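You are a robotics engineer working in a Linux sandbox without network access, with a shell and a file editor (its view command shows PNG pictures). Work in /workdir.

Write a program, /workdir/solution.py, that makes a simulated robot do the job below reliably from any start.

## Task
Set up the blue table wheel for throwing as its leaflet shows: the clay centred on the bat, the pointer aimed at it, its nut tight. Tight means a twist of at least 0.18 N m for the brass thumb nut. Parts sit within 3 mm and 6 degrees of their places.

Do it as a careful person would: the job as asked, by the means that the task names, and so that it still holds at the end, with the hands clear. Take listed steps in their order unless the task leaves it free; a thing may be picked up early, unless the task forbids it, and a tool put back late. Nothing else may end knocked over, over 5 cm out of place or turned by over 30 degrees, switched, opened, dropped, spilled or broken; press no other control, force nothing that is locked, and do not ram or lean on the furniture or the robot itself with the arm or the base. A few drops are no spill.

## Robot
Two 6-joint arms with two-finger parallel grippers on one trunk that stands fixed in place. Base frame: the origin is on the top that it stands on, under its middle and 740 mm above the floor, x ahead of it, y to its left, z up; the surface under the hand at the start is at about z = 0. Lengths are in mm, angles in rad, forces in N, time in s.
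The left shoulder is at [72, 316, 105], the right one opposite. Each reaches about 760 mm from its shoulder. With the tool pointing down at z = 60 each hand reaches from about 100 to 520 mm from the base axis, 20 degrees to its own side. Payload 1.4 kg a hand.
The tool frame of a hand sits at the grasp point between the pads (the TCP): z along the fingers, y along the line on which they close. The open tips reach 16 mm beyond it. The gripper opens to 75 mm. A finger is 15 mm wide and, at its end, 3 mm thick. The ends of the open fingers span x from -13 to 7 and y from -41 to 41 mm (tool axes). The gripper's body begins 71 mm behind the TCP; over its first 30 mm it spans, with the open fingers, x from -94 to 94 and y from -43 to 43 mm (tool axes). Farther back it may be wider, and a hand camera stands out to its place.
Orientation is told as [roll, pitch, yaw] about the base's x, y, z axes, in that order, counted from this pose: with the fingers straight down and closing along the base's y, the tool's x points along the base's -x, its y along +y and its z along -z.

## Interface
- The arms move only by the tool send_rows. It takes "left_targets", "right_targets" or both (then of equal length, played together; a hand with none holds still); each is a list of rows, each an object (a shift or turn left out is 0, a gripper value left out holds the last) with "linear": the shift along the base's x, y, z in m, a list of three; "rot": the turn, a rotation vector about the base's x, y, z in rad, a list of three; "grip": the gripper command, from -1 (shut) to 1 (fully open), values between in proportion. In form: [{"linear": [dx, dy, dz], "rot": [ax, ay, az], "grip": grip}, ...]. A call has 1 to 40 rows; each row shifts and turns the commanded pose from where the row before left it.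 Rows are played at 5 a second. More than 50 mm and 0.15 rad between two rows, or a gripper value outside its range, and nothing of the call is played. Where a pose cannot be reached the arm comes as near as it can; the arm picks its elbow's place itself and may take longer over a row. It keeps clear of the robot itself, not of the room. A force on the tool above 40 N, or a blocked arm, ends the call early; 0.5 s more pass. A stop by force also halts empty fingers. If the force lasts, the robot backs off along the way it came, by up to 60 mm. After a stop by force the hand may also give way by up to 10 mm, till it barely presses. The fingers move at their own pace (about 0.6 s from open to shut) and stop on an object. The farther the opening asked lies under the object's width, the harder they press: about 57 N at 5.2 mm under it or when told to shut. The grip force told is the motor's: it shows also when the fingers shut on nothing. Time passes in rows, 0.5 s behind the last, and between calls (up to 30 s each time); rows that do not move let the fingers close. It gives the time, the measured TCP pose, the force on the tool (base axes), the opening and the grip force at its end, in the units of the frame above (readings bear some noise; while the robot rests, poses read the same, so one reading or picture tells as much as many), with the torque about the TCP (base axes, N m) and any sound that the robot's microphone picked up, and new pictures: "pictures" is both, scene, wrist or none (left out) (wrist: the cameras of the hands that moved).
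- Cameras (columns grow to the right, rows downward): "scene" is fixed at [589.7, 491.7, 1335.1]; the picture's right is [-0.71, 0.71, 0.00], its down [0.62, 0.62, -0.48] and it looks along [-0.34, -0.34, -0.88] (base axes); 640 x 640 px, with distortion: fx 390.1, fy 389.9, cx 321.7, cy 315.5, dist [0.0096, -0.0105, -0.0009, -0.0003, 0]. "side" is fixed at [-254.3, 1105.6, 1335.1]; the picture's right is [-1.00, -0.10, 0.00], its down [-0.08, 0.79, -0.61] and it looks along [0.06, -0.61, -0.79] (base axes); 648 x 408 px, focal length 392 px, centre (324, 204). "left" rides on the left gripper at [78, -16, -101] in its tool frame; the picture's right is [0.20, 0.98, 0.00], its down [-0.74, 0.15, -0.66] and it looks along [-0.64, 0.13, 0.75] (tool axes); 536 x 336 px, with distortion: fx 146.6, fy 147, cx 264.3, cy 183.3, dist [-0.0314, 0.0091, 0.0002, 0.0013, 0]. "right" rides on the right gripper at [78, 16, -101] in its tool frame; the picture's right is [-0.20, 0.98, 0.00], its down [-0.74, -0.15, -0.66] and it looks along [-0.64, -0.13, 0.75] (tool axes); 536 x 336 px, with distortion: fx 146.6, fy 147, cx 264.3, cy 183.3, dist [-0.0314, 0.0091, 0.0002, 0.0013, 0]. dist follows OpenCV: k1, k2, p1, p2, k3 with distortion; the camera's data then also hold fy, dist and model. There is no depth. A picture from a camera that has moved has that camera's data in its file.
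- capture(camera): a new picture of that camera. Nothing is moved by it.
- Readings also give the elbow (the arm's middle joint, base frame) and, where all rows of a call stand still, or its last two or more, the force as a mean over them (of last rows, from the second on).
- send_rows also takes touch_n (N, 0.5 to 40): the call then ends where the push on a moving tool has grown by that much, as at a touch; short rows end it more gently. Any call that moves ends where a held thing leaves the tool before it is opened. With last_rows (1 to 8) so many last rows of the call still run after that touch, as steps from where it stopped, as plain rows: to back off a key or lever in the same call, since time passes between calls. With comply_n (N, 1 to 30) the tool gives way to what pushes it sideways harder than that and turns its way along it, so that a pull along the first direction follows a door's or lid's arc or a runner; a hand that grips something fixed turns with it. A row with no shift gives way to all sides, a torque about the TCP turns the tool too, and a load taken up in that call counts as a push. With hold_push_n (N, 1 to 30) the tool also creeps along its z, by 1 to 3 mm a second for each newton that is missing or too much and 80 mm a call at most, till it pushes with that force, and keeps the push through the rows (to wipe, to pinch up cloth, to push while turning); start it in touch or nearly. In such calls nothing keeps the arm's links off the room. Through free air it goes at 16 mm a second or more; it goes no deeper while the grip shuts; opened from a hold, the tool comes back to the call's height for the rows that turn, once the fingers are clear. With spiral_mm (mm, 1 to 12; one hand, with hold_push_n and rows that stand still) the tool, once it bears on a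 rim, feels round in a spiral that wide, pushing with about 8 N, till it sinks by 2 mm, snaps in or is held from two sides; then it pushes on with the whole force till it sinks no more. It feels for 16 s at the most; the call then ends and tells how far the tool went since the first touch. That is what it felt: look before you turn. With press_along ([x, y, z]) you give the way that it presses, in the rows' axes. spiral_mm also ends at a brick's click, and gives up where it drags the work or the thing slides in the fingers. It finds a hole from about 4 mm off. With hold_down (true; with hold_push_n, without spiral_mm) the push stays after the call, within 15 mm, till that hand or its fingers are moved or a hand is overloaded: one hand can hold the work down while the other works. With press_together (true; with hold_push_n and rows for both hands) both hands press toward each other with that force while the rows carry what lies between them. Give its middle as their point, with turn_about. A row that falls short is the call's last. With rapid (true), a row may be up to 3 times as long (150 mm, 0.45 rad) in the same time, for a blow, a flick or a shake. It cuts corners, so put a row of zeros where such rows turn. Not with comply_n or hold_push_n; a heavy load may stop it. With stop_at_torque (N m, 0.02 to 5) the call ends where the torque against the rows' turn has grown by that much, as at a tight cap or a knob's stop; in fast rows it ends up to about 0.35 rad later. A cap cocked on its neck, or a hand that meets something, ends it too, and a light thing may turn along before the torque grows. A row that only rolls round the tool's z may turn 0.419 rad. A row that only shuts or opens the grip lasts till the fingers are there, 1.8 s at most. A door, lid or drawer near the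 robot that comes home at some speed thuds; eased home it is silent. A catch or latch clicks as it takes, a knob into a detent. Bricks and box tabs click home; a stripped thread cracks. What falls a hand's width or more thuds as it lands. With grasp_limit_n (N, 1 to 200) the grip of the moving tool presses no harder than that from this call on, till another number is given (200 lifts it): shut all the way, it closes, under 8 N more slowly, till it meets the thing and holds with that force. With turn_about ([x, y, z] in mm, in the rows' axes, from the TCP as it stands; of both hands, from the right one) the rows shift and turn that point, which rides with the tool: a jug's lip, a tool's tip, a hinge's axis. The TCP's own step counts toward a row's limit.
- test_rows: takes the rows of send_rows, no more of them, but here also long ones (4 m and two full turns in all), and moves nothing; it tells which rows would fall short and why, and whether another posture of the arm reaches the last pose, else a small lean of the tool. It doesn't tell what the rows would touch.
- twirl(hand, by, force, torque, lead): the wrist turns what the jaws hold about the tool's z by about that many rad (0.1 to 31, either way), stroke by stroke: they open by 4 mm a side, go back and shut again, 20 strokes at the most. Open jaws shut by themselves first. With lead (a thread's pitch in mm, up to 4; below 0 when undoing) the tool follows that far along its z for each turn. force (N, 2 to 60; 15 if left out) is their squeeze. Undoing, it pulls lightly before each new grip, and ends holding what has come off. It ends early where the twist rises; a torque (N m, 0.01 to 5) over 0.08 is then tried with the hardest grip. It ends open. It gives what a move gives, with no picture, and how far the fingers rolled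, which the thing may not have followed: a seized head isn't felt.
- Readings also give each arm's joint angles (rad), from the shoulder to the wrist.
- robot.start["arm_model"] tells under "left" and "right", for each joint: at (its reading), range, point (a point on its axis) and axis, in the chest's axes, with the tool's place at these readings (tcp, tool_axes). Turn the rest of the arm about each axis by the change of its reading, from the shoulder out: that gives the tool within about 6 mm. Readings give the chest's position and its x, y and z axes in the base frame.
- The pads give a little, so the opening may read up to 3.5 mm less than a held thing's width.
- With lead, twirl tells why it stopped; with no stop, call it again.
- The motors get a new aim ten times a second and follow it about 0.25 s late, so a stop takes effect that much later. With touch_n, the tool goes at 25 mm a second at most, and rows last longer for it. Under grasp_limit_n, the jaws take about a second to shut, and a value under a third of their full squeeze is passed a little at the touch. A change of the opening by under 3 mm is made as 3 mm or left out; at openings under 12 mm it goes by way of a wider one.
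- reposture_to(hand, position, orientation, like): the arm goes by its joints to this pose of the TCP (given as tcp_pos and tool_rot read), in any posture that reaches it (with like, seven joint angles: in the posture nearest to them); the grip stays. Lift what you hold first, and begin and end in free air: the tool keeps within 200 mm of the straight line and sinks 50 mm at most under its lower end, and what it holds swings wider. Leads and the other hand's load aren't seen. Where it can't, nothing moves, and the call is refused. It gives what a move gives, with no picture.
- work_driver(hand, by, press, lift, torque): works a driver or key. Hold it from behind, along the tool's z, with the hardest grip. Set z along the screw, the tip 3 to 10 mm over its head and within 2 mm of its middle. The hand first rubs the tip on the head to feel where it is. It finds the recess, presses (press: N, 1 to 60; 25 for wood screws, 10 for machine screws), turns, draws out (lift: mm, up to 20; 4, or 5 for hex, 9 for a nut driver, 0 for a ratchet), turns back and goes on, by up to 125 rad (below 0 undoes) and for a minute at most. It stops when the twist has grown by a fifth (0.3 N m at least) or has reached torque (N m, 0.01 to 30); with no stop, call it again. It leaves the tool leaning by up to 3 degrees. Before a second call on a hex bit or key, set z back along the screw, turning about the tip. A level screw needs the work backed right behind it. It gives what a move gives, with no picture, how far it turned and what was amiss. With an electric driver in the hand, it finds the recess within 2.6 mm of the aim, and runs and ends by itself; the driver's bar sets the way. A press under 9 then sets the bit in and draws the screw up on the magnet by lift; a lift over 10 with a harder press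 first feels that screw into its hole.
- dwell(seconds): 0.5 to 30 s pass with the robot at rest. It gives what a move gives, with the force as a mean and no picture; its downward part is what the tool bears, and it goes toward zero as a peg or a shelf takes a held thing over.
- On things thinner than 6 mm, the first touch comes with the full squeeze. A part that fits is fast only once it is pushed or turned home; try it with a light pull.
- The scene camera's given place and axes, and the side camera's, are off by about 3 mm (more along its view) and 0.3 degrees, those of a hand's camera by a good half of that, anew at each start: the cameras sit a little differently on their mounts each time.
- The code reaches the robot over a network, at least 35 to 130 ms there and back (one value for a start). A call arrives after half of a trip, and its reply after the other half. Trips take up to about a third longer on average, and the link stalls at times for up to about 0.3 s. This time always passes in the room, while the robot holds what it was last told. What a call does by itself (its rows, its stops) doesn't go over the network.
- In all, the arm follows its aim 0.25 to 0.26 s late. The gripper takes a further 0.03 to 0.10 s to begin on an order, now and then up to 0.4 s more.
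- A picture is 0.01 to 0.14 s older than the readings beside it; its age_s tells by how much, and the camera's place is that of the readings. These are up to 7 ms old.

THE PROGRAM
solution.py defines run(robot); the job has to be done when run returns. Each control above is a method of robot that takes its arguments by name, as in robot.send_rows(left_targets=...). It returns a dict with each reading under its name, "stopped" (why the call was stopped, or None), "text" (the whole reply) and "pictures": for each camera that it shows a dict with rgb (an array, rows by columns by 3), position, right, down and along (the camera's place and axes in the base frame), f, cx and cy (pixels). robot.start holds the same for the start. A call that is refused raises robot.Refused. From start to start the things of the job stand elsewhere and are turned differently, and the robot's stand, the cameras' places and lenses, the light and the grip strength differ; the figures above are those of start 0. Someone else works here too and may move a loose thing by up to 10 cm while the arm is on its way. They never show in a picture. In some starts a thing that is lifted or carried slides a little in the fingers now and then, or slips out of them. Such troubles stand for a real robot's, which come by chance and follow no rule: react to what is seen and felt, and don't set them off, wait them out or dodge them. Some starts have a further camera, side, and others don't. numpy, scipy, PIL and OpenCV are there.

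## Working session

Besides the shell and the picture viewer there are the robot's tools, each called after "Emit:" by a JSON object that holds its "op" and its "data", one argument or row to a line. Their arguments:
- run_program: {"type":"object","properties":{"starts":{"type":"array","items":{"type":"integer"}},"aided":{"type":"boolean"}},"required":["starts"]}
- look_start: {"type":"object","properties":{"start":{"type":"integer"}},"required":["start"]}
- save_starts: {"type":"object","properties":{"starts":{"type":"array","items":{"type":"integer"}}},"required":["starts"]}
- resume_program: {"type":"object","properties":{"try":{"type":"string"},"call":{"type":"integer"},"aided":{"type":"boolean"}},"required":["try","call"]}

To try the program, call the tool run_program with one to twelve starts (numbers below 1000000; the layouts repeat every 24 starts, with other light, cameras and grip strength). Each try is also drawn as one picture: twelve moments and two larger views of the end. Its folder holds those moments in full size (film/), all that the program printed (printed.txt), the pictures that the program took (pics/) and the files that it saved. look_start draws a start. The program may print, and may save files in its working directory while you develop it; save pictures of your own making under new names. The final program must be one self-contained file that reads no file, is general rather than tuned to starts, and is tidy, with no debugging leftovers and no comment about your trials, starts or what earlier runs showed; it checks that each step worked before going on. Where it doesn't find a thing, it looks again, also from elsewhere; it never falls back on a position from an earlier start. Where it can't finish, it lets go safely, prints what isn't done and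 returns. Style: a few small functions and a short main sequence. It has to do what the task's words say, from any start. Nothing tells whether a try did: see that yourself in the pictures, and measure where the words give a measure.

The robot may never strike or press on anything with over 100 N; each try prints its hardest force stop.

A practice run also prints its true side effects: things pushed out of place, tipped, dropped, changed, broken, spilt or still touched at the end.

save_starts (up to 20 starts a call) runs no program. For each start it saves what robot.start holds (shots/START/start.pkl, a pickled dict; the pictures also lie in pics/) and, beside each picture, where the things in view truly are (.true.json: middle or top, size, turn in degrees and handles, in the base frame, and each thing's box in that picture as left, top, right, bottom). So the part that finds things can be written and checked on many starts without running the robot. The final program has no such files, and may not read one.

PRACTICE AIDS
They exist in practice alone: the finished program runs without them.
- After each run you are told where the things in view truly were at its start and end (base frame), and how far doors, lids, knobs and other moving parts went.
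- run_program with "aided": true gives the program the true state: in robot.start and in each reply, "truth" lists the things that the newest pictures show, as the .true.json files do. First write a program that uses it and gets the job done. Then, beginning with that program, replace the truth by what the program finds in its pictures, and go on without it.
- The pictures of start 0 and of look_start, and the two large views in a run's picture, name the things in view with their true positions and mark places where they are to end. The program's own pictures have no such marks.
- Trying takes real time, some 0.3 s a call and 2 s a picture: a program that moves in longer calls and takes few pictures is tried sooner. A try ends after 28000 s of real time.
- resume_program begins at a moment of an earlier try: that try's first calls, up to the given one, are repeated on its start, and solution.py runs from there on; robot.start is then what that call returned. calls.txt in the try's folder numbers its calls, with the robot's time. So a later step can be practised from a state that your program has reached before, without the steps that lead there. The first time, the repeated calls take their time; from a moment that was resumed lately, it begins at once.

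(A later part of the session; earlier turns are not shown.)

```bash
cd /workdir && cat src/40_belief.py src/50_vision.py
```

```text
# ----------------------------------------------------------------- the filter

class Belief:
    """Small corrections to all poses and to both arms' models, with their covariance."""

    def __init__(self):
        self.mean, self.cov = np.zeros(0), np.zeros((0, 0))

    def add(self, sigma):
        n = len(self.mean)
        self.mean, self.cov = np.pad(self.mean, (0, len(sigma))), np.pad(self.cov, (0, len(sigma)))
        index = np.arange(n, n + len(sigma))
        self.fade(index, 0, sigma)
        return index

    def fade(self, index, keep, sigma):
        """Keeps this share of what is known about some corrections."""
        self.mean[index] *= keep
        self.cov[index] *= np.reshape(keep, (-1, 1))
        self.cov[:, index] *= keep
        self.cov[index, index] += (1 - np.square(keep)) * np.square(sigma)

    def learn(self, H, error, sigma):
        """Takes in that H times the change of the corrections is the error, give or take sigma."""
        gain = self.cov @ H.T @ inv(H @ self.cov @ H.T + np.diag(np.square(sigma)))
        self.mean = self.mean + gain @ error
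        self.cov = self.cov - gain @ H @ self.cov


class Body:
    """Something with a pose, on the table or riding on a parent."""

    def __init__(self, belief, T, sigma=(), parent=None, shape=None, name=''):
        self.belief, self.T, self.parent, self.shape, self.name = belief, T, parent, shape, name
        self.index = belief.add(sigma)

    @property
    def local(self):
        return self.T @ step(self.belief.mean[self.index]) if len(self.index) else self.T

    @property
    def pose(self):
        return self.parent.pose @ self.local if self.parent else self.local

    def jacobian(self):
        J = self.parent.jacobian() if self.parent else np.zeros((6, len(self.belief.mean)))
        if len(self.index):
            J[:, self.index] += adjoint(self.pose)
        return J

    def motion_against(self, other):
        """How the corrections move this body against another, in this body's axes."""
        return adjoint(inv(self.pose)) @ (self.jacobian() - (other.jacobian() if other else 0))

    def put(self, T, sigma, parent=None):
        """Forgets the old pose for a new one, given against the parent."""
        self.T, self.parent = T, parent
        self.belief.fade(self.index, 0, sigma)

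    def attach(self, parent):
        """From now on the body rides on the parent, where it is."""
        belief, F = self.belief, np.eye(len(self.belief.mean))
        F[self.index] = self.motion_against(parent)
        self.T, self.parent = (inv(parent.pose) if parent else np.eye(4)) @ self.pose, parent
        belief.mean[self.index] = 0
        belief.cov = F @ belief.cov @ F.T

    def loosen(self, sigma, frame):
        """The body may have moved by about sigma in the frame's axes."""
        A = adjoint(inv(self.pose) @ frame)
        self.belief.cov[np.ix_(self.index, self.index)] += A * np.square(sigma) @ A.T

    def settle(self, T, sigma, frame, other=None):
        """The body is known to lie at T against the other, give or take sigma in the frame's axes."""
        H = adjoint(inv(frame) @ self.pose) @ self.motion_against(other)
        self.belief.learn(H, offset(np.eye(4), inv(frame) @ T @ inv(self.pose) @ frame), sigma)


# --------------------------------------------------------------------- vision

SEEN = 0.35  # the least share of a thing's edges that must be found in a picture
BLURS = (8, 8, 5, 3, 2, 1)
SURPRISE = np.array([2, 2, 2, 0.01, 0.01, 0.01])


class Match(NamedTuple):
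    fit: float
    pose: np.ndarray
    move: np.ndarray
    information: np.ndarray
    pull: np.ndarray


class View:
    """A picture, with the camera's body and the things that may block its sight."""

    def __init__(self, picture, camera, hand, things, balls):
        self.camera, self.hand, self.things, self.balls = camera, hand, things, balls
        self.image = picture['rgb'].astype(np.float32)
        self.size = np.array(self.image.shape[1::-1])
        self.focal = np.array([picture['f'], picture.get('fy', picture['f'])])
        self.centre = np.array([picture['cx'], picture['cy']])
        self.dist = picture.get('dist', np.zeros(5))

    def pixels(self, points):
        """Where points, given in the camera's frame, lie in the picture."""
        depth = np.maximum(points[..., 2], 1e-3)
        x, y = (points[..., 0] / depth).clip(-3, 3), (points[..., 1] / depth).clip(-3, 3)
        k1, k2, p1, p2, k3 = self.dist
        r = np.minimum(x * x + y * y, 5)
        gain = 1 + r * (k1 + r * (k2 + r * k3))
        return np.stack([x * gain + 2 * p1 * x * y + p2 * (r + 2 * x * x),
                         y * gain + p1 * (r + 2 * y * y) + 2 * p2 * x * y], -1) * self.focal + self.centre

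    def covers(self, uv):
        return ((uv > 2) & (uv < self.size - 3)).all(-1)

    def in_sight(self, body, points):
        """Which of the points, given in the base frame, are in the picture and not hidden by another body."""
        camera = self.camera.pose
        Q = place(inv(camera), points)
        seen = self.covers(self.pixels(Q)) & (Q[:, 2] > 20)
        for ball in self.balls[norm(self.balls[:, :3] - camera[:3, 3], axis=1) < norm(Q, axis=1).max(initial=0) + 40]:
            seen &= ~crosses(camera[:3, 3], points, ball[:3], ball[3])
        for other in self.hand + self.things:
            if other is not body and seen.any():
                to_other = inv(other.pose)
                seen[seen] = ~other.shape.hides(place(to_other, camera[:3, 3]), place(to_other, points[seen]))
        return seen

    def edges(self, body, T):
        """The creases and outlines that are in sight with the body at T."""
        E, eye = body.shape.edges, place(inv(T), self.camera.pose[:3, 3])
        rays = eye - E[:, :3]
        E = E[((E[:, 6:9] * E[:, 9:]).sum(1) < 0.6) | ((rays * E[:, 6:9]).sum(1) * (rays * E[:, 9:]).sum(1) < 0)]
        E = E[self.in_sight(body, place(T, E[:, :3]))]
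        return E[~body.shape.hides(eye, E[:, :3])] if body.shape.grow < 0 else E

    def project(self, E, T):
        """The edges' pixels, normals and weights, and how a motion of their body shifts the pixels."""
        T = inv(self.camera.pose) @ T
        Q = place(T, E[:, :3])
        uv = self.pixels(Q)
        along = self.pixels(Q + E[:, 3:6] @ T[:3, :3].T) - uv
        slope = np.stack([(self.pixels(Q + 0.1 * axis) - uv) * 10 for axis in T[:3, :3].T], 2)
        return (uv, unit(along) @ [[0, 1], [-1, 0]], np.minimum(norm(along, axis=1), 2.5) / 2.5,
                np.concatenate([slope, np.cross(E[:, None, :3], slope)], 2))

    def edge_maps(self):
        """For each blur and each of eight directions: how near each pixel is to such an edge."""
        gx, gy = [cv2.Sobel(self.image, -1, *order, scale=1 / 8) for order in ((1, 0), (0, 1))]
        xx, xy, yy = [(a * b).sum(2) for a, b in ((gx, gx), (gx, gy), (gy, gy))]
        power = [c * c * xx + 2 * c * s * xy + s * s * yy for c, s in np.float32([np.cos(turns(16)), np.sin(turns(16))]).T[:8]]
        strength = [p / (p + 50) * (p / (xx + yy + 1)) ** 3 for p in power]
        return {r: np.array([cv2.GaussianBlur(cv2.dilate(s, np.ones((r | 1, r | 1))), (0, 0), r / 2) -
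                             0.6 * cv2.blur(cv2.dilate(s, np.ones((r | 1, r | 1))), (31, 31)) for s in strength])
                for r in set(BLURS)}

    def search(self, E, T, doubt):
        """Of the motions that the doubt allows, the one that brings the edges onto those in the picture."""
        uv, across, weight, J = self.project(E[::len(E) // 160 + 1], T)
        way = np.round(np.arctan2(across[:, 1], across[:, 0]) * 8 / np.pi).astype(int) % 8
        normal, firm = np.einsum('ni,nij->nj', across, J), inv(doubt)
        chance, weight = np.random.default_rng(0), weight / weight.sum()
        moves = chance.normal(size=(3000, 6)) @ np.linalg.cholesky(doubt).T
        for r in BLURS:
            u, v = [(uv[:, k] + 0.5 + moves @ J[:, k].T).astype(int).clip(0, self.size[k] - 1) for k in (0, 1)]
            best = moves[np.argsort(0.003 * (moves @ firm * moves).sum(1) - self.edge_maps[r][way, v, u] @ weight)[:100]]
            spread = inv(4 * firm + normal.T * weight @ normal / (0.3 * r) ** 2)
            moves = np.vstack([best, np.repeat(best, 14, 0) + chance.normal(size=(1400, 6)) @ np.linalg.cholesky(spread).T])
        return best[0]

    def nearest_edge(self, uv, across, reach):
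        """The distance across to the likeliest edge at each pixel, and the edge's strength."""
        s = np.arange(-reach.max() - 1, reach.max() + 1.1, 0.5)
        grid, along = uv[:, None] + across[:, None] * s[:, None], across[:, None, ::-1] * [1, -1]
        profile = sum(cv2.remap(self.image, np.float32(grid + k * along), None, cv2.INTER_CUBIC,
                                borderMode=cv2.BORDER_REPLICATE) for k in (-0.9, 0, 0.9)) / 3
        slope = norm(profile[:, 2:] - profile[:, :-2], axis=2)
        a, b, c = slope[:, :-2], slope[:, 1:-1], slope[:, 2:]
        where = s[2:-2] + 0.25 * (c - a) / np.maximum(2 * b - a - c, 1e-6)
        b = b * ((b > a) & (b >= c) & (np.abs(where) < reach[:, None]))
        best = np.arange(len(uv)), (np.minimum(b, 25) * np.exp(-(s[2:-2] / reach[:, None]) ** 2)).argmax(1)
        return where[best] * (b[best] > 0), b[best] ** 2 / (b[best] ** 2 + 100)

    def refine(self, body, move, doubt, reaches):
        """Fits the body to the nearest edges, starting from a motion of it."""
        for k, reach in enumerate(reaches):
            T = body.pose @ step(move)
            if k % 4 == 0:
                E = self.edges(body, T)
            if len(E) < 6:
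                return Match(0.0, T, move, np.zeros((6, 6)), np.zeros(6))
            uv, across, length, J = self.project(E, T)
            J = np.einsum('ni,nij->nj', across, J)
            reach = 1.6 + np.minimum(2.5 * np.sqrt((J @ doubt * J).sum(1)), reach)
            miss, strength = self.nearest_edge(uv, across, reach)
            weight = length * strength / ((0.3 * reach) ** 2 + miss ** 2)
            information, pull = J.T * weight @ J, J.T * weight @ miss
            last, move = move, np.linalg.solve(inv(doubt) + information, pull + information @ move)
        fit = np.average(strength * (np.abs(miss) < 0.9), weights=length)
        # Errors that many edges share set a floor under what one picture can tell.
        ray, size = place(inv(T), self.camera.pose[:3, 3]) - body.shape.middle, norm(uv.std(0)) + 1
        floor = np.diag([0.08 ** 2] * 3 + [(0.15 / size) ** 2] * 3)
        floor[:3, :3] += np.outer(ray, ray) * (0.25 / size) ** 2
        A = adjoint(pose(body.shape.middle)) * max(1, 0.75 / (fit + 0.01)) ** 3
        soften = inv(np.eye(6) + information @ A @ floor @ A.T)
        return Match(fit, T, last, soften @ information, soften @ pull)

    def match(self, body, thorough):
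        """The best fit near the body's pose; a thorough one also tries farther off."""
        A = body.motion_against(self.camera)
        doubt = A @ body.belief.cov @ A.T + 1e-4 * np.diag(SURPRISE ** 2)
        best = self.refine(body, np.zeros(6), doubt, (8, 6, 4, 3, 2, 1, 0.5, 0))
        if thorough and 0 < best.fit < 0.8:
            doubt = 2 * doubt + np.diag(SURPRISE ** 2)
            other = self.refine(body, self.search(self.edges(body, body.pose), body.pose, doubt), doubt, (2, 2, 1, 1, 0.5, 0))
            if other.fit > best.fit + 0.04:
                return other
        return best

    def observe(self, body, thorough=False, match=None):
        """Corrects the belief by the body's edges; gives the share of them that fits."""
        match, belief = match or self.match(body, thorough), body.belief
        if match.fit > SEEN:
            prior, seen = belief.mean.copy(), inv(self.camera.pose) @ match.pose
            for _ in range(3):
                A = body.motion_against(self.camera)
                gain = belief.cov @ A.T @ inv(np.eye(6) + match.information @ A @ belief.cov @ A.T)
                error = offset(np.eye(4), inv(body.pose) @ self.camera.pose @ seen) + A @ (belief.mean - prior)
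                belief.mean = prior + gain @ (match.pull + match.information @ error)
            cov = belief.cov - gain @ match.information @ A @ belief.cov
            belief.cov = (cov + cov.T) / 2
        return match.fit
```

```bash
cd /workdir && cat src/60_arm.py src/70_cell.py
```

```text
# ------------------------------------------------------------------- the arms

PLAY = np.array([0.0025, 0.002, 0.002, 0.003, 0.004, 0.004])
# Joint offsets, sag for each N m, play, and the shift and turn of the arm's foot and of its tool.
MODEL_SIGMA = np.r_[[0.01, 0.01, 0.015, 0.025, 0.035, 0.035], [0.001, 0.002, 0.004, 0.012, 0.012, 0.012], PLAY,
                    [2, 2, 1.5, 0.01, 0.015, 0.005], [2, 2, 2, 0.01, 0.01, 0.015]]
NO_LOAD = (0, 0, 0), 0.0


def rows_along(poses, grip):
    rows = [offset(A, B) for A, B in zip(poses, poses[1:])]
    return [dict(linear=list(v[:3] / 1000), rot=list(v[3:]), **({} if grip is None else {'grip': grip})) for v in rows]


def grip_for(opening):
    return None if opening is None else float(np.clip(opening / 37.5 - 1, -1, 1))


def room(balls, solids, spare=0.0):
    """The least gap from the balls to the table and the solids, as a share of the gap that they need."""
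    points, size, need = balls[:, :3], balls[:, 3], 0.5 + balls[:, 3] / 3 + spare
    least = ((points[:, 2] - size) / need).min()
    for entry in solids:
        if isinstance(entry, np.ndarray):
            gap = (cdist(points, entry[:, :3]) - entry[:, 3]).min(1) - 15
            least = min(least, ((gap - size) / need).min())
            continue
        to_solid, middle, solid = entry
        near = norm(points - middle, axis=1) < solid.radius + size + need
        if near.any():
            least = min(least, ((solid.gap(place(to_solid, points[near])) - size[near]) / need[near]).min())
    return min(least, 1.0)


class Arm:
    """An arm and its hand. Its pose is where the tool truly is, its reading what the motors tell."""

    def __init__(self, cell, side):
        self.cell, self.side, self.belief = cell, side, cell.belief
        self.chain = Chain(1 if side == 'right' else -1)
        self.index = self.belief.add(MODEL_SIGMA)
        self.payload, self.q = NO_LOAD, np.zeros(6)
        self.fingers = {s: Body(self.belief, np.eye(4), parent=self, shape=FINGERS[s], name='finger') for s in FINGERS}
        self.palm = Body(self.belief, np.eye(4), parent=self, shape=PALM, name='palm')
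        self.read(cell.robot.start)
        picture = cell.robot.start['pictures'][side]
        camera = pose(picture['position'])
        camera[:3, :3] = Rotation.from_matrix(np.transpose([picture[k] for k in ('right', 'down', 'along')])).as_matrix()
        self.camera = Body(self.belief, inv(self.reading) @ camera, [1.7] * 3 + [0.003] * 3, self)

    def read(self, reply):
        self.reading = pose(reply[self.side + '_tcp_pos'], Rotation.from_euler('xyz', reply[self.side + '_tool_rot']).as_rotvec()) @ DOWN
        self.opening, self.force = reply[self.side + '_grip_width'], np.array(reply[self.side + '_contact_force'])
        q, _ = self.chain.joints(self.reading)
        self.belief.fade(self.index[12:18], np.exp(-np.abs(q - self.q) / 0.15), PLAY)
        self.q, self.frames = q, self.chain.frames(q)
        self.loads = self.chain.loads(self.frames, self.payload)
        for side, finger in self.fingers.items():
            finger.T = pose(side * self.opening / 2 * Y)

    def true_pose(self, q, loads):
        offsets, sag, play, foot, tip = self.belief.mean[self.index].reshape(5, 6)
        return step(foot) @ self.chain.frames(q + offsets + sag * loads + play)[6] @ step(tip)

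    @property
    def pose(self):
        return self.true_pose(self.q, self.loads)

    def jacobian(self):
        J, screws = np.zeros((6, len(self.belief.mean))), self.chain.screws(self.frames)
        J[:, self.index] = np.hstack([screws, screws * self.loads, screws, np.eye(6), adjoint(self.pose)])
        return J

    def aim(self, T):
        """The reading at which the tool truly is at T."""
        A = T
        for _ in range(3):
            q, _ = self.chain.joints(A)
            frames = self.chain.frames(q)
            A = frames[6] @ inv(self.true_pose(q, self.chain.loads(frames, self.payload))) @ T
        return A

    def balls(self, frames=None, T=None, opening=None):
        """Balls that fill the arm and its hand, as they are or with the tool at T."""
        frames, T = (self.frames, self.pose) if frames is None else (frames, T)
        hand = place_balls(T, hand_balls(round(self.opening if opening is None else opening), self.chain.sign))
        return np.vstack([hand] + [place_balls(frames[k], balls) for k, balls in ARM_BALLS.items()])

    @property
    def other(self):
        return next(arm for arm in self.cell.arms if arm is not self)

    @property
    def held(self):
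        return [thing for thing in self.cell.things if thing.parent is self]

    def ease(self, T, opening, solids):
        """How well the arm can stand with its tool at T: 1 is in comfort, below 0 not at all."""
        q, margin = self.chain.joints(T)
        if -0.05 < margin < 0.25:
            q, margin = self.chain.joints(self.aim(T))
        if margin < 0.03:
            return margin - 0.03
        return min((margin - 0.03) / 0.15, room(self.balls(self.chain.frames(q), T, opening), solids))

    def travel(self, T, opening=None):
        """Goes to the true pose T in an arc by the joints, clear of everything."""
        goal, margin = self.chain.joints(self.aim(T))
        if margin < 0:
            raise Failed(f'the {self.side} arm cannot reach its goal')
        solids, chance = self.cell.solids(self.held) + [self.other.balls()], np.random.default_rng(0)
        error = inv(self.reading) @ self.pose
        load = [np.c_[place(part.local, part.shape.points), np.zeros(len(part.shape.points))] for part in self.held]
        best = -np.inf, None
        for rise in np.linspace(0, 1.6, 120):
            high = chance.uniform([-0.7, 0.7, 1.0], [0.3, 1.3, 1.5])
            knots = self.q + np.outer([0, *chance.uniform([0, 0.7], [0.3, 1]), 1] if rise else [0, 1 / 3, 2 / 3, 1], goal - self.q)
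            knots[1:3, 1:5] += rise * chance.uniform(0.3, 1, (2, 1)) * (np.r_[high, np.pi / 2] - knots[1:3, 1:5])
            path = self.arc(knots)
            balls, spare = [], []
            for frames in path[1:]:
                at = frames[6] @ error
                balls += [self.balls(frames, at, max(self.opening, opening or 0))] + [place_balls(at, b) for b in load]
                away = min(norm(offset(frames[6], end[6]) * [1, 1, 1, 80, 80, 80]) for end in (path[0], path[-1]))
                spare += [np.full(len(b), min(0.3 * away, 16)) for b in balls[len(spare):]]
            best = max(best, (room(np.vstack(balls), solids, np.concatenate(spare)), -rise, path), key=lambda b: b[0])
            if best[0] > 0.85:
                break
        if best[0] < -0.1:
            raise Failed(f'no clear way for the {self.side} arm')
        self.route_note = best[:2]
        reply = self.send([frames[6] for frames in best[2]], opening)
        if reply['stopped'] and self.held == []:
            raise Failed(f'the {self.side} arm was stopped on its way: {reply["stopped"]}')

    def arc(self, knots):
        """Frames along the curve that four postures span, a row apart, slow at both ends."""
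        def curve(n):
            t = np.linspace(0, 1, n + 1)[:, None]
            t = t - 0.7 * np.sin(2 * np.pi * t) / (2 * np.pi)
            blend = np.hstack([(1 - t) ** 3, 3 * t * (1 - t) ** 2, 3 * t * t * (1 - t), t ** 3])
            return [self.chain.frames(q.clip(LOWER + 0.01, UPPER - 0.01)) for q in blend @ knots]
        path = curve(12)
        steps = np.array([offset(A[6], B[6]) for A, B in zip(path, path[1:])])
        return curve(int(12 * max(norm(steps[:, :3], axis=1).max() / 40, norm(steps[:, 3:], axis=1).max() / 0.125)) + 2)

    def call(self, control, **options):
        reply = getattr(self.cell.robot, control)(**options)
        for arm in self.cell.arms:
            arm.read(reply)
        return reply

    def send(self, poses, opening=None, **options):
        """Plays the steps between the poses; gives the last reply."""
        rows = rows_along(poses, grip_for(opening))
        for k in range(0, len(rows), 40):
            reply = self.call('send_rows', **{self.side + '_targets': rows[k:k + 40]}, **options)
            if reply['stopped']:
                break
        return reply

    def move(self, T, opening=None, pace=25, **options):
        """Goes straight to the true pose T, by pace mm a row."""
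        v = offset(self.reading, self.aim(T))
        n = int(max(norm(v[:3]) / pace, norm(v[3:]) / 0.12)) + 1
        poses = [pose(self.reading[:3, 3] + v[:3] * k / n, v[3:] * k / n) @ pose(-self.reading[:3, 3]) @ self.reading
                 for k in range(n + 1)]
        return self.send(poses, opening, **options)

    def reach(self, T, within=0.5, **options):
        """Moves to T and takes up what the soft joints leave undone."""
        for _ in range(4):
            reply = self.move(T, **options)
            miss = offset(self.pose, T)
            if reply['stopped'] or (norm(miss[:3]) < within and norm(miss[3:]) < within / 60):
                break
        return reply

    def grip(self, opening, **options):
        return self.send([self.reading] * 2, opening, **options)

    def view(self, picture=None):
        """A new picture, tied to the posture in which it was taken."""
        picture = picture or self.grip(None, pictures='wrist')['pictures'][self.side]
        still, others = copy.copy(self), self.other.balls()
        camera, *hand = bodies = [copy.copy(body) for body in (self.camera, self.palm, *self.fingers.values())]
        for body in bodies:
            body.parent = still
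        return View(picture, camera, hand, self.cell.things, others[others[:, 3] > 8])

    def look(self, *wanted, view=None):
        """Takes a picture and learns from all that it shows; gives how well each thing fits."""
        view = view or self.view()
        if self.opening > 60 and not self.held:
            for finger in view.hand[1:]:
                view.observe(finger)
        eye = self.camera.pose[:3, 3]
        near = [b for b in self.cell.things if b not in wanted and norm(b.pose[:3, 3] - eye) < 450 + b.shape.radius]
        return {body: view.observe(body, body in wanted) for body in [*wanted, *near]}


# ------------------------------------------------------------ finding the parts

NO_EDGES = np.zeros((0, 12))
# What stands round the wheel and must be left alone: its leaflet, the other kit and that kit's leaflet.
BENCH = Shape(Solid(np.vstack([block(110, 216, 0, 0, 316), block(36, 216, 285, 285, 390)])),
              *[Solid(rod(24, 0, top, x, -500)) for x, top in ((-120, 11), (-42, 11), (36, 11), (115, 39))],
              Solid(block(140, 35, 0, 75, 0, -595)), Solid(block(160, 100, 0, 200, 0, -750)),
              Solid(np.vstack([block(120, 220, 0, 0, 296, -760), block(40, 220, 290, 290, 376, -760)])), edges=NO_EDGES)
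TRUNK = Shape(Solid(block(40, 40, 0, 900)), *[Solid(points) for y in (300, -300) for points in
                                               (block(40, 105, 0, 12, 60, y), rod(45, 0, 160, 60, y))], edges=NO_EDGES)
REST = Shape(Solid(block(42, 55, -28, -0.5)), edges=NO_EDGES)
IN_RACK = [('pin', (-50, 0, 30)), ('pin', (-5, 0, 30)), ('post', (45, 0, 4))]
TOP = np.array([(20, -520), (780, 950)])
GRID = 3
TONES = np.array([(1 / 3, 1 / 3, 1 / 3), (1, -1.22, 0.22), (0.133, 1.133, -0.867)])


class Looks(NamedTuple):
    """How a part shows on the top. Colours are brightness, redness and yellowness against the top's."""
    colour: tuple
    spread: tuple
    level: float          # the height of its outline over its origin
    headings: np.ndarray  # those that look different
    feet: tuple = (0,)    # the heights at which it may lie


LOOKS = {
    'wheel': Looks((-0.2, -0.62, -0.76), (1, 0.35, 0.4), DECK, np.arange(-40, 41, 10) * DEG),
    'pan': Looks((0.5, -0.115, -0.16), (0.9, 0.06, 0.18), 20, turns(24)),
    'head': Looks((0.6, -0.13, -0.22), (0.6, 0.06, 0.15), 20, turns(18) / 2),
    'bat': Looks((-0.3, 0.6, -0.16), (1, 0.3, 0.3), 9, turns(18) / 2, (28, 0)),
    'rack': Looks((0.3, 0, 0.16), (0.45, 0.06, 0.1), 30, turns(36)),
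    'pointer': Looks((-1.3, -0.05, -0.85), (0.9, 0.3, 0.45), 7, turns(36)),
    'ball': Looks((-0.1, -0.08, 0.25), (0.8, 0.045, 0.15), 22, turns(1)),
    'nut': Looks((-0.45, -0.08, 0.8), (0.8, 0.25, 0.45), 10, turns(1)),
}


@functools.lru_cache
def stencil(name, heading):
    """Weights that are positive on a part's outline from above and negative round it."""
    shape, gap = SHAPES[name], round(LOOKS[name].level / 2.5 / GRID)
    n = int(norm(shape.points[:, :2], axis=1).max() / GRID) + gap + 4
    points = np.stack(np.mgrid[-n:n + 1, -n:n + 1, -1:0], -1).reshape(-1, 3) * GRID @ spin(heading)[:3, :3]
    inside = shape.hides(3000 * Z, points).reshape(2 * n + 1, -1)
    away = cv2.distanceTransform(np.uint8(~inside), cv2.DIST_L2, 5)
    ring = (away > gap) & (away <= gap + 3)
    return inside / inside.sum() - 0.8 * ring / ring.sum()


def plane(level, low, high):
    """A grid of points at one height between two corners."""
    x, y = np.mgrid[low[0]:high[0]:GRID, low[1]:high[1]:GRID]
    return np.stack([x, y, np.full(x.shape, level)], -1)


def sharpness(view, points):
    """How well the picture shows these points of the top; 0 where something known hides the top."""
    eye = view.camera.pose[:3, 3]
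    rays = points.reshape(-1, 3) - eye
    weight = (-rays[:, 2] * 500 ** 2 / norm(rays, axis=1) ** 3) ** 2
    weight *= (rays[:, 2] < 0) & (weight > 0.03)
    weight[weight > 0] *= view.in_sight(None, eye + (rays * (0.5 - eye[2]) / rays[:, 2:])[weight > 0])
    return np.minimum(weight, 2).reshape(points.shape[:-1])


def tones(view, points):
    uv = np.float32(view.pixels(place(inv(view.camera.pose), points)))
    return np.log(cv2.remap(view.image, uv, None, cv2.INTER_LINEAR) + 8) @ TONES.T


def top_colour(view):
    points = plane(0, *TOP)[::4, ::4]
    seen, colour = tones(view, points)[sharpness(view, points) > 0], np.array([4.45, 0.18, 2.46])
    for width in (0.07, 0.06, 0.04, 0.04):
        alike = (np.abs(seen - colour) < [1, width, 2 * width]).all(1)
        colour = np.median(seen[alike], 0) if alike.any() else colour
    return colour


def guesses(views, name, corners):
    """The few poses at which a part's outline covers its colour best, each with its score."""
    looks, maps = LOOKS[name], []
    for foot in looks.feet:
        points, likeness, total = plane(foot + looks.level, *corners), 0, 0.05
        for view in views:
            weight = cv2.resize(sharpness(view, points[1::3, 1::3]), points.shape[1::-1])
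            off = (tones(view, points) - top_colour(view) - looks.colour) / looks.spread
            likeness += weight * np.exp(-np.square(np.square(off)).sum(2))
            total += weight
        maps.append([cv2.filter2D(np.float32(likeness / total), -1, stencil(name, a), borderType=cv2.BORDER_CONSTANT)
                     for a in looks.headings])
    scores = np.array(maps)
    least = max(0.15, 0.75 * scores.max())
    for _ in range(4):
        f, k, i, j = np.unravel_index(scores.argmax(), scores.shape)
        if scores[f, k, i, j] > least:
            yield pose([*points[i, j, :2], looks.feet[f]], looks.headings[k] * Z), scores[f, k, i, j]
        scores[f, np.cos(looks.headings - looks.headings[k]) > 0.95, max(i - 6, 0):i + 7, max(j - 6, 0):j + 7] = 0


class Cell:
    """The robot, the things that it has seen and those that it still misses."""

    def __init__(self, robot):
        self.robot, self.belief = robot, Belief()
        self.things = [Body(self.belief, np.eye(4), shape=TRUNK)]
        self.arms = [Arm(self, side) for side in ('left', 'right')]
        self.missing = [Body(self.belief, None, np.ones(6), shape=SHAPES[name], name=name)
                        for name in ('wheel', 'head', 'pan', 'pan', 'bat', 'rack', 'pointer', 'ball', 'nut')]

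    def named(self, name):
        return [thing for thing in self.things if thing.name == name]

    def solids(self, without=()):
        posed = [(thing.pose, solid) for thing in self.things if thing not in without for solid in thing.shape.solids]
        return [(inv(T), place(T, solid.middle), solid) for T, solid in posed]

    def seek(self, views, corners=TOP):
        """Looks for the missing parts in these pictures, between two corners on the top."""
        sigma = [6, 6, 0.2, 0.002, 0.002, 0.12]
        for part in list(self.missing):
            if part.name != 'wheel' and not self.named('wheel'):
                break
            best = 0, None, []
            for T, score in guesses(views, part.name, corners):
                part.put(T, sigma)
                worth = {view: sharpness(view, place(T, part.shape.points)).mean() for view in views}
                good = sorted([view for view in views if worth[view] > 0.1 * max(worth.values())], key=worth.get)[::-1]
                fit = np.mean([view.match(part, True).fit for view in good[:2]] or 0)
                log('      cand', part.name, show(T), round(score, 2), round(fit, 2), len(good))
                if fit > (0.2 if part.name == 'ball' else 0.45):
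                    best = max(best, (fit + score, T, good), key=lambda b: b[0])
            if best[0]:
                part.put(best[1], sigma)
                first, *rest = best[2]
                match = first.match(part, True)
                part.loosen([50, 50, 0, 0, 0, 0.3], part.pose)
                first.observe(part, match=match)
                for view in rest:
                    view.observe(part, True)
                self.enter(part)

    def enter(self, part):
        """Adds a part that was found, and what goes with it."""
        self.missing.remove(part)
        self.things.append(part)
        if part.name == 'wheel':
            self.things.append(Body(self.belief, np.eye(4), parent=part, shape=BENCH))
        if part.name == 'bat' and part.pose[2, 3] > 20 and not self.named('rest'):
            self.things.append(Body(self.belief, part.pose, shape=REST, name='rest'))
        if part.name == 'rack' and not self.named('post'):
            part.shape = SHAPES['bare rack']
            self.things += [Body(self.belief, pose(at), [0.5, 0.5, 0.2, 0.01, 0.01, 0.03], part, SHAPES[name], name)
                            for name, at in IN_RACK]

    def lose(self, part):
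        self.things.remove(part)
        self.missing.append(part)
```

```bash
cd /workdir && cat src/75_grasps.py src/80_handling.py; cat devhook.py x2.py
```

```text
# --------------------------------------------------------------------- grasps

PAD = np.array([(7.1, 0, -40), (7.1, 0, 16), (-3.5, 0, 16), (-53, 0, -40)])


def pinch(point, heading, tilt, depth, lean=0.0):
    """The tool with its pads centred on a point and reaching some depth below it."""
    outline = place(tool((0, 0, 0), 0, tilt), PAD)
    low = outline[:, 2].argmin()
    z = outline[low, 2] + depth
    x = np.mean([np.interp(z, side[:, 2], side[:, 0]) for side in (outline[low::-1], outline[low:])])
    return pose(point, heading * Z) @ spin(lean, X) @ tool((-x, 0, -z), 0, tilt)


class Grasp(NamedTuple):
    tool: np.ndarray   # in the part's frame
    point: np.ndarray  # between the pads
    width: float
    cost: float


def grasps(spots, width, depth, tilts, best_tilt):
    """All pinches at the spots (point, heading, lean, cost)."""
    return [Grasp(pinch(point, heading, tilt * DEG, depth, lean), np.array(point), width, cost + abs(tilt - best_tilt) / 120)
            for point, heading, lean, cost in spots for tilt in tilts]


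def around(point, n, first=0.0, cost=0.0):
    return [(point, first + a, 0, cost) for a in turns(n)]


class Kind(NamedTuple):
    """How a part is handled."""
    grasps: list
    gap: float       # from each open finger to the part
    force: float     # the most that it is squeezed with
    mass: float
    symmetry: int    # how many turns about its axis look the same
    draw: float      # how far it rises to come free where it lies
    sink: float      # how far it goes down onto its seat
    leans: tuple = (0,)  # how far askew the fingers may take it


KINDS = {
    'pan': Kind(grasps([((118.6 * np.cos(a), 118.6 * np.sin(a), 32), a + side * np.pi / 2, side * 0.185, abs(a - np.pi / 2) / 3)
                        for a in np.arange(30, 151, 10) * DEG for side in (1, -1)], 3.8, 14, range(-10, 51, 10), 15),
                12, 200, 0.15, 1, 0, 16),
    'head': Kind(grasps(around((0, 0, 20), 2, np.pi / 2), 51, 10, range(0, 51, 5), 20), 8.5, 200, 0.4, 2, 0, 18),
    'pin': Kind(grasps(around((0, 0, 5), 24), 12, 3, range(0, 61, 10), 10), 9, 200, 0, 24, 12, 12),
    'bat': Kind(grasps(around((69.5, 0, 9), 2, np.pi / 2) + around((-69.5, 0, 9), 2, np.pi / 2), 17, 7.5, range(-5, 56, 5), 15),
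                7.5, 200, 0.2, 2, 0, 10),
    'ball': Kind(grasps(around((0, 0, 22), 24), 51, 10, range(0, 51, 10), 15), 12, 6, 0.12, 24, 0, 0),
    'post': Kind(grasps([spot for z in (60, 80, 100) for spot in around((0, 0, z), 4, 0, z / 400)], 12, 10, range(30, 81, 5), 45),
                 19, 200, 0.05, 4, 26, 26),
    'pointer': Kind(grasps(around((0, 0, 8), 2), 22, 5.5, range(-10, 56, 5), 20) +
                    grasps([spot for x in (30, 45, 60) for spot in around((x, 0, 5), 2, 0, x / 150)], 12, 3.5, range(-10, 56, 5), 20),
                    8, 200, 0.02, 1, 0, 26, (0, 0.1, -0.1, 0.2, -0.2)),
    'nut': Kind(grasps(around((0, 0, 7), 24), 26.4, 4.5, range(10, 56, 5), 25), 10, 200, 0.05, 24, 0, 11),
}


def backed_off(T, name):
    """Where the open hand waits before it takes a part, and goes after it has let go."""
    return lifted(T, 10) @ pose(-50 * Z) if name == 'post' else lifted(T, 50 if name == 'ball' else 32)


def like(T, name):
    return [T @ spin(a) for a in turns(KINDS[name].symmetry)]


class Hold(NamedTuple):
    merit: float
    arm: Arm
    grasp: Grasp
    opening: float
    askew: np.ndarray  # the tool in the part's frame as the fingers shut


class Planner:
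    """Chooses the hand and the grasp for a part."""

    def __init__(self, cell, part):
        self.cell, self.part, self.kind = cell, part, KINDS[part.name]
        self.solids, self.known = cell.solids([part]), {}

    def ease(self, hold, T, rise):
        key = hold.arm.side, hold.opening, rise, (T.round(2) + 0.0).tobytes()
            ease = 1.0
            for at in (T, lifted(T, max(rise + 7, 16)), backed_off(T, self.part.name) if self.part.name == 'post' else T):
                if ease > 0:
                    ease = min(ease, hold.arm.ease(at, hold.opening, self.solids))
            self.known[key] = ease

    def sift(self, holds, poses, rise, taking=False):
        """Those of the holds that also serve at one of the poses, best first."""
        rated = [(hold, max(self.ease(hold, T @ (hold.askew if taking else hold.grasp.tool), rise) for T in poses)) for hold in holds]
        return sorted([hold._replace(merit=min(hold.merit, ease - hold.grasp.cost)) for hold, ease in rated if ease > 0],
                      key=lambda hold: -hold.merit)

    def holds(self, leans=(0,)):
        for grasp, lean, arm in itertools.product(self.kind.grasps, leans, self.cell.arms):
            opening = grasp.width + 2 * self.kind.gap
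            askew = pose(grasp.point + abs(lean) * grasp.width / 2 * Z, lean * X) @ pose(-grasp.point) @ grasp.tool
            yield Hold(1 - grasp.cost - 2 * abs(lean), arm, grasp, opening, askew)

    def plan(self, seats, spots):
        """(merit, hold, spot): the next hold, and where to put the part down if it can't go to a seat in one."""
        first = self.sift(self.holds(self.kind.leans), [self.part.pose], self.kind.draw, taking=True)
        best = max([(hold.merit, hold, None) for hold in self.sift(first, seats, self.kind.sink)[:1]] + [(-9, None, None)],
                   key=lambda way: way[0])
        if best[0] < 0.3 and first:
            last = self.sift(self.holds(), seats, self.kind.sink)
            for spot in filter(self.is_free, spots):
                onward = self.sift(last[:12], [spot], 0)
                hither = onward and onward[0].merit - 0.35 > best[0] and self.sift(first[:30], like(spot, self.part.name), 0)
                if hither and min(hither[0].merit, onward[0].merit) - 0.35 > best[0]:
                    best = min(hither[0].merit, onward[0].merit) - 0.35, hither[0], spot
        return best

    def is_free(self, spot):
        points = place(lifted(spot, 16), self.part.shape.points)
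        return room(np.c_[points, np.zeros(len(points))], self.solids, 15) > 0.95


# ------------------------------------------------------------------- handling

SLIDE = [1.5, 0.1, 1.5, 0.005, 0.04, 0.005]


def between(A, B, share):
    v = offset(A, B) * share
    return pose(A[:3, 3] + v[:3], v[3:]) @ pose(-A[:3, 3]) @ A


def lookout(arm, azimuth):
    """The tool high over the top, with its camera looking down."""
    return arm.chain.frames(np.array([arm.chain.sign * azimuth * DEG, 0, 1.25, 1.5, np.pi / 2, 0]))[6]


def park(arm):
    T = lookout(arm, -25 * arm.chain.sign)
    if norm(offset(arm.pose, T)[:3]) > 30:
        arm.travel(T)


def survey(cell):
    """Looks over the whole top, and once more from other places if a part is still missing."""
    left, right = cell.arms
    for rounds in (((left, 30), (left, -5), (left, -50), (right, 45), (right, 10)),
                   ((right, -10), (right, 28), (right, -25), (left, -28), (left, 12), (left, 50))):
        views = []
        for arm, azimuth in rounds:
            if arm.other.q[0] > 0.3:
                park(arm.other)
            arm.travel(lookout(arm, azimuth), 75)
            views.append(arm.view())
            arm.look(view=views[-1])
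        cell.seek(views)
        if not cell.missing:
            return
    raise Failed('not found: ' + ', '.join(part.name for part in cell.missing))


def viewpoints(cell, point):
    """Arms and poses from which to look at a point, the easiest first."""
    solids, rated = cell.solids(), []
    for arm, heading, tilt in itertools.product(cell.arms, turns(12), (10, 25, 40)):
        T = tool(point, heading, tilt * DEG) @ pose(-190 * Z)
        rated.append((arm.ease(T, 75, solids) - tilt / 100, arm, T))
    return [(arm, T) for ease, arm, T in sorted(rated, key=lambda r: -r[0]) if ease > -0.2]


def find_again(cell, part):
    """Looks for a part round the place where it was last, then everywhere."""
    point = place(part.pose, part.shape.middle) * [1, 1, 0]
    cell.lose(part)
    views = []
    for arm, T in viewpoints(cell, point)[:6:2]:
        park(arm.other)
        arm.travel(T, 75)
        views.append(arm.view())
        arm.look(view=views[-1])
        cell.seek(views, point[:2] + [[-230], [230]])
        if not cell.missing:
            return
    survey(cell)


class Lost(Failed):
    """A part is not where it was taken to be."""


def take(hold, part):
    """Picks the part up and draws it clear of where it lay."""
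    arm, kind = hold.arm, KINDS[part.name]
    park(arm.other)
    arm.travel(backed_off(part.pose @ hold.askew, part.name), hold.opening)
    for share in (1, 0.55):
        if arm.look(part)[part] < SEEN * (0.3 if part.name == 'ball' else 1.3):
            raise Lost(f'the {part.name} is not where it was')
        T = part.pose @ hold.askew
        arm.reach(between(T, backed_off(T, part.name), share), 1.0)
    arm.look(part)
    arm.reach(part.pose @ hold.askew, pace=6, touch_n=10)
    arm.look(part)
    arm.grip(0, grasp_limit_n=kind.force)
    if abs(arm.opening - hold.grasp.width) > 6:
        raise Failed(f'the fingers missed the {part.name}')
    part.attach(arm)
    part.loosen([0.3, 2, 0.3, 0.1, 0.02, 0.05], arm.pose)
    part.settle(arm.pose @ inv(hold.grasp.tool), [9, 0.3, 9, 0.015, 1, 0.015], arm.pose, arm)
    arm.payload = place(part.local, part.shape.middle), kind.mass
    arm.move(lifted(arm.pose, kind.draw + 8), pace=6)
    arm.move(lifted(arm.pose, 15))
    part.loosen([1, 0.5, 1, 0.05, 0.05, 0.03], arm.pose)
    if arm.look(part)[part] < SEEN / 2:
        raise Failed(f'the {part.name} is not in the hand')


def let_go(hold, part, base):
    arm = hold.arm
    part.attach(base)
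    part.loosen([0.5, 0.5, 1, 0.03, 0.03, 0.02], part.pose)
    arm.payload = NO_LOAD
    arm.grip(hold.opening)
    arm.move(backed_off(arm.pose, part.name), pace=10)


def lower(hold, part, base, seat, sink):
    """Brings the part over its seat and lowers it till it touches; gives how high it is left."""
    arm = hold.arm

    def over(height):
        return lifted((base.pose if base else np.eye(4)) @ seat, height)

    arm.travel(over(sink + 18) @ inv(part.local))
    part.loosen(SLIDE, arm.pose)
    for height in (18, 8, 3):
        arm.look(part, *[base] * bool(base))
        arm.reach(over(sink + height) @ inv(part.local))
    arm.look(part)
    arm.move(over(-4) @ inv(part.local), pace=2, touch_n=5)
    return offset(over(0), part.pose)[2]


def insert(hold, part, base, seat):
    arm = hold.arm
    left = lower(hold, part, base, seat, KINDS[part.name].sink)
    log('   left', left)
    arm.look(part)
    if left > 2:
        arm.send([arm.reading] * 4, hold_push_n=10, spiral_mm=4, press_along=[0, 0, -1])
        arm.look(part)
    log('   SEAT', offset(base.pose @ seat, part.pose) * [1, 1, 1, 57, 57, 57])
    let_go(hold, part, base)
    arm.look(part)
    log('   FREE', offset(base.pose @ seat, part.pose) * [1, 1, 1, 57, 57, 57])


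def set_down(hold, part, spot):
    lower(hold, part, None, spot, 0)
    let_go(hold, part, None)
    part.settle(spot, [9, 9, 0.2, 0.003, 0.003, 1], spot)


def install(cell, part, base, seat):
    """Takes a part to its seat on the base, if need be by way of a free spot."""
    W = cell.named('wheel')[0].pose
    spots = [pose(place(W, np.array([x, y, 0])), a * Z) @ pose(-part.shape.middle * [1, 1, 0])
             for x, y in ((0, 220), (-100, -235), (-40, -215)) for a in turns(24)[:24 // KINDS[part.name].symmetry]]
    for _ in range(5):
        planner = Planner(cell, part)
        merit, hold, spot = planner.plan(like(base.pose @ seat, part.name), spots)
        if hold is None:
            raise Failed(f'neither hand can take the {part.name} to its place')
        log('PLAN', part.name, hold.arm.side, round(merit, 2), spot is not None)
        try:
            take(hold, part)
        except Lost as e:
            log('NOTE', e)
            find_again(cell, part)
            continue
        if spot is None:
            seat = max(like(seat, part.name), key=lambda T: planner.ease(hold, base.pose @ T @ hold.grasp.tool, planner.kind.sink))
            return insert(hold, part, base, seat)
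        set_down(hold, part, max(like(spot, part.name), key=lambda T: planner.ease(hold, T @ hold.grasp.tool, 0)))


exec(open('/workdir/devlib.py').read())
LOGF=open('log.txt','w',buffering=1); REC=[]; os.makedirs('ov',exist_ok=True)
def log(*a): print(*a,file=LOGF)
START=int(os.getcwd().split('start')[-1].split('_')[0]) if 'start' in os.getcwd() else -1
_call=Arm.call
def call(self,control,**o):
    before=self.reading; r=_call(self,control,**o); k=len(REC)
    pics={s:{**p,'rgb':cv2.imencode('.png',p['rgb'])[1]} for s,p in (r.get('pictures') or {}).items() if s in('left','right')}
    REC.append((control,o,{**r,'pictures':pics})); h=self.side
    if 'pictures' not in o:
        rows=o.get(h+'_targets',[]); want=sum((np.array(x['linear'])*1000 for x in rows),np.zeros(3))
        extra=[x for x in r['text'].split('\n') if x and not x.startswith(('left_','right_','time:','chest')) and 'allow a turn' not in x]
        log(f"{k} t{r['time']} {h[0]} n{len(rows)}",{a:b for a,b in o.items() if 'targets' not in a} or '','at',self.pose[:3,3].round(1),'want',want.round(1),'lag',(self.reading[:3,3]-before[:3,3]-want).round(1),'F',self.force,'M',r[h+'_wrist_torque'],'w',self.opening,r[h+'_finger_force'],r['stopped'] or '',extra or '')
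    return r
Arm.call=call
_look=Arm.look; _match=View.match; SNAP={}; MAH={}
def match(self,body,thorough):
    m=_match(self,body,thorough); A=body.motion_against(self.camera); C=A@body.belief.cov@A.T
    g=m.pull+m.information@m.move; MAH[body]=np.sqrt(max(0,g@np.linalg.pinv(m.information+m.information@C@m.information,1e-12)@g)); return m
View.match=match
def look(self,*wanted,view=None):
    view=view or self.view(); k=len(REC)-1; SNAP[k]=snapshot(self,wanted); before=self.pose; was={b:b.local for b in self.cell.things}; fit=_look(self,*wanted,view=view)
    def mv(b):
        d=offset(was[b],b.local); return f'({d[:3].round(1)}{norm(d[3:])/DEG:.1f})' if norm(d[:3])>.8 or norm(d[3:])>.02 else ''
    log(f'   look{k} {self.side[0]}',(offset(before,self.pose)*[1,1,1,57.3,57.3,57.3]).round(1),' '.join(f"{b.name[:4].upper() if b in wanted else b.name[:4]}{'*' if b.parent is self else ''}:{f:.2f}{f'!{MAH[b]:.0f}' if MAH[b]>4.5 and f>SEEN else ''}{mv(b)}" for b,f in fit.items() if f>0 or b in wanted))
    cv2.imwrite(f'ov/{k:03d}.jpg',overlay(view,[b for b in fit if fit[b]>0],2,fit),[1,88]); return fit
Arm.look=look
def dump(): pickle.dump((REC,SNAP),open('rec.pkl','wb'))
_init=Cell.__init__
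def init(self,robot):
    _init(self,robot); REC.append(('start',{},{**robot.start,'pictures':{s:{**p,'rgb':cv2.imencode('.png',p['rgb'])[1]} for s,p in robot.start['pictures'].items() if s in('left','right')}}))
Cell.__init__=init
def wake(cell):
    for a in cell.arms:
        d=(a.pose[:3,3]-a.chain.links[0])*[1,1,0]; a.move(pose(-unit(d)*50*(norm(d)>300)+28*Z)@a.pose)
def run(robot):
    try: go(robot)
    except Failed as e: log('FAILED',e); print('FAILED',e)
    finally: dump()
def go(robot):
    cell=Cell(robot); wake(cell); survey(cell); one=lambda n: cell.named(n)[0]; wheel=one('wheel')
    pans=sorted(cell.named('pan'),key=lambda b:b.pose[1,3]); head,bat,post=one('head'),one('bat'),one('post')
    install(cell,pans[0],wheel,lifted(spin(np.pi/2),DECK))
    install(cell,pans[1],wheel,lifted(spin(-np.pi/2),DECK))
    install(cell,head,wheel,pose(94.3*Z))
    for pin,s in zip(cell.named('pin'),(1,-1)): install(cell,pin,head,pose((0,58.1*s,20)))
    install(cell,bat,head,pose(20*Z))
    install(cell,one('ball'),bat,pose(9*Z))
    install(cell,post,wheel,lifted(SOCKET,70))
    install(cell,one('pointer'),post,inv(post.local)@lifted(SOCKET,post.local[2,3]+110.3)@spin(np.pi/2))
    for a in cell.arms: park(a)
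```

```bash
cd /workdir && cat devlib.py lg.sh ovm.py build.py; python build.py devhook.py x2.py; ls runs
```

```text
import pickle,json,time,os
np.set_printoptions(precision=2,suppress=True,linewidth=200)
def truth_poses(things):
    out=[]
    for t in things:
        c=np.array(t['centre'],float); y=np.radians(t['yaw']); n=t['name']; z0=t['foot_top_z'][0]
        k={'splash pan half':('pan',0,(0,-61.5),0),'aluminium head':('head',90,(0,0),0),'small red bat':('bat',90,(0,0),0),'stiff clay ball':('ball',0,(0,0),0),'bat pin':('pin',0,(0,0),12),
           'gauge post':('post',0,(0,0),0),'gauge pointer':('pointer',180,(-44.5,0),0),'brass thumb nut':('nut',0,(0,0),0),'table wheel':('wheel',90,(0,0),0),'pin rack':('rack',90,(0,0),0)}.get(n)
        if k: out.append((k[0],pose((c[0],c[1],z0+k[3]),(y+np.radians(k[1]))*Z)@pose((*k[2],0))))
    return out
def layout_truth(n):
    import glob
    n%=24; seen={}
    for f in sorted(glob.glob(f'/workdir/shots/{n}/pics/*.true.json')):
        for t in json.load(open(f))['things']: seen[t['name'],tuple(t['centre'])]=t
    out=truth_poses(seen.values()); names=[k for k,_ in out]
    if 'wheel' not in names: out.append(('wheel',pose((380,430 if n==15 else 230 if n in(0,1,4,9,10,11,12,14) else 130,0))))
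    return sorted(out,key=lambda o:o[0]!='wheel')
def overlay(view,bodies,sc=2,fit=None,colour=(0,255,0)):
    im=cv2.resize((255*(view.image[:,:,::-1]/255)**.7).astype(np.uint8),None,fx=sc,fy=sc,interpolation=cv2.INTER_CUBIC)
    for b in bodies:
        E=view.edges(b,b.pose)
        if len(E):
            for u,v in (view.pixels(place(inv(view.camera.pose)@b.pose,E[:,:3]))+.5)*sc-.5: cv2.circle(im,(int(round(u)),int(round(v))),0 if sc<4 else 1,colour if not fit or fit.get(b,0)>SEEN else (0,0,255),-1)
    return im
def sd(b,other=None):
    A=b.motion_against(other); C=A@b.belief.cov@A.T; return np.sqrt(np.diag(C))*[1,1,1,57.3,57.3,57.3]
def show(T): return np.r_[T[:3,3],np.degrees(Rotation.from_matrix(T[:3,:3]).as_rotvec())].round(1)
def snapshot(arm,wanted):
    c=arm.cell; nodes=c.arms+c.things
    return dict(mean=c.belief.mean.copy(),cov=c.belief.cov.astype(np.float64),side=arm.side,payload=[a.payload for a in c.arms],wanted=[c.things.index(w) for w in wanted],
        things=[(b.name,[k for k,v in ALLSH().items() if v is b.shape][0],b.T.copy(),b.index,nodes.index(b.parent) if b.parent else None) for b in c.things])
def decode(r): return {**r,'pictures':{s:{**p,'rgb':cv2.imdecode(p['rgb'],1)} for s,p in r['pictures'].items()}}
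_RUNS={}
def restore(run,k):
    import glob
    if run not in _RUNS: _RUNS[run]=pickle.load(open(glob.glob(f'/workdir/runs/{run}*')[0]+'/rec.pkl','rb'))
    REC,SNAP=_RUNS[run]; S=SNAP[k]
    class R: start=decode(REC[0][2])
    c=Cell(R); r=decode(REC[k][2])
    for a,p in zip(c.arms,S['payload']): a.payload=p; a.read(r)
    c.things.clear()
    for n,sh,T,i,p in S['things']: b=Body(c.belief,T,(),None,ALLSH()[sh],n); b.index=i; c.things.append(b)
    for b,(n,sh,T,i,p) in zip(c.things,S['things']): b.parent=None if p is None else (c.arms+c.things)[p]
    c.belief.mean,c.belief.cov=S['mean'].copy(),S['cov'].copy(); arm=[a for a in c.arms if a.side==S['side']][0]
    return c,arm,arm.view(r['pictures'][arm.side]),[c.things[i] for i in S['wanted']]
def ALLSH(): return {**SHAPES,'BENCH':BENCH,'TRUNK':TRUNK,'REST':REST}
#!/bin/bash
# looks and notes only
grep -E "cand|look|PLAN|left |SEAT|FREE|FAIL|stopped|NOTE" runs/$1*/log.txt | sed -E 's/ +/ /g; s/\[ /[/g; s/ \]/]/g; s/want.*lag/lag/; s/the force on the tool changed by as much as was asked.*/TOUCH/; s/stopped in row/@/' | cut -c1-${2:-200}
import sys; from mont import *
r=glob.glob(f'runs/{sys.argv[1]}*')[0] if '/' not in sys.argv[1] else sys.argv[1]
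ks=sys.argv[2:]; mont([f'{r}/ov/{int(k):03d}.jpg' for k in ks],2 if len(ks)>1 else 1,scale=.92 if len(ks)>1 else 1.6)
import glob,sys
def source(upto='99'): return ''.join(open(f).read() for f in sorted(glob.glob('/workdir/src/[0-9]*.py')) if f.split('/')[-1][:2]<=upto)
if __name__=='__main__':
    s=source().rstrip()+'\n'
    for f in sys.argv[1:]: s+='\n\n'+open(f).read()
    open('/workdir/solution.py','w').write(s); compile(s,'solution.py','exec'); print(len(s.splitlines()),'lines')
1258 lines
003_start4
004_start15
005_start1
006_start1
007_start1
008_start24
008_start25
008_start26
008_start27
008_start28
008_start29
008_start30
008_start31
008_start32
008_start33
008_start34
008_start39
009_start1
010_start1
011_start1
012_start1
013_start1
014_start1
014_start2
```

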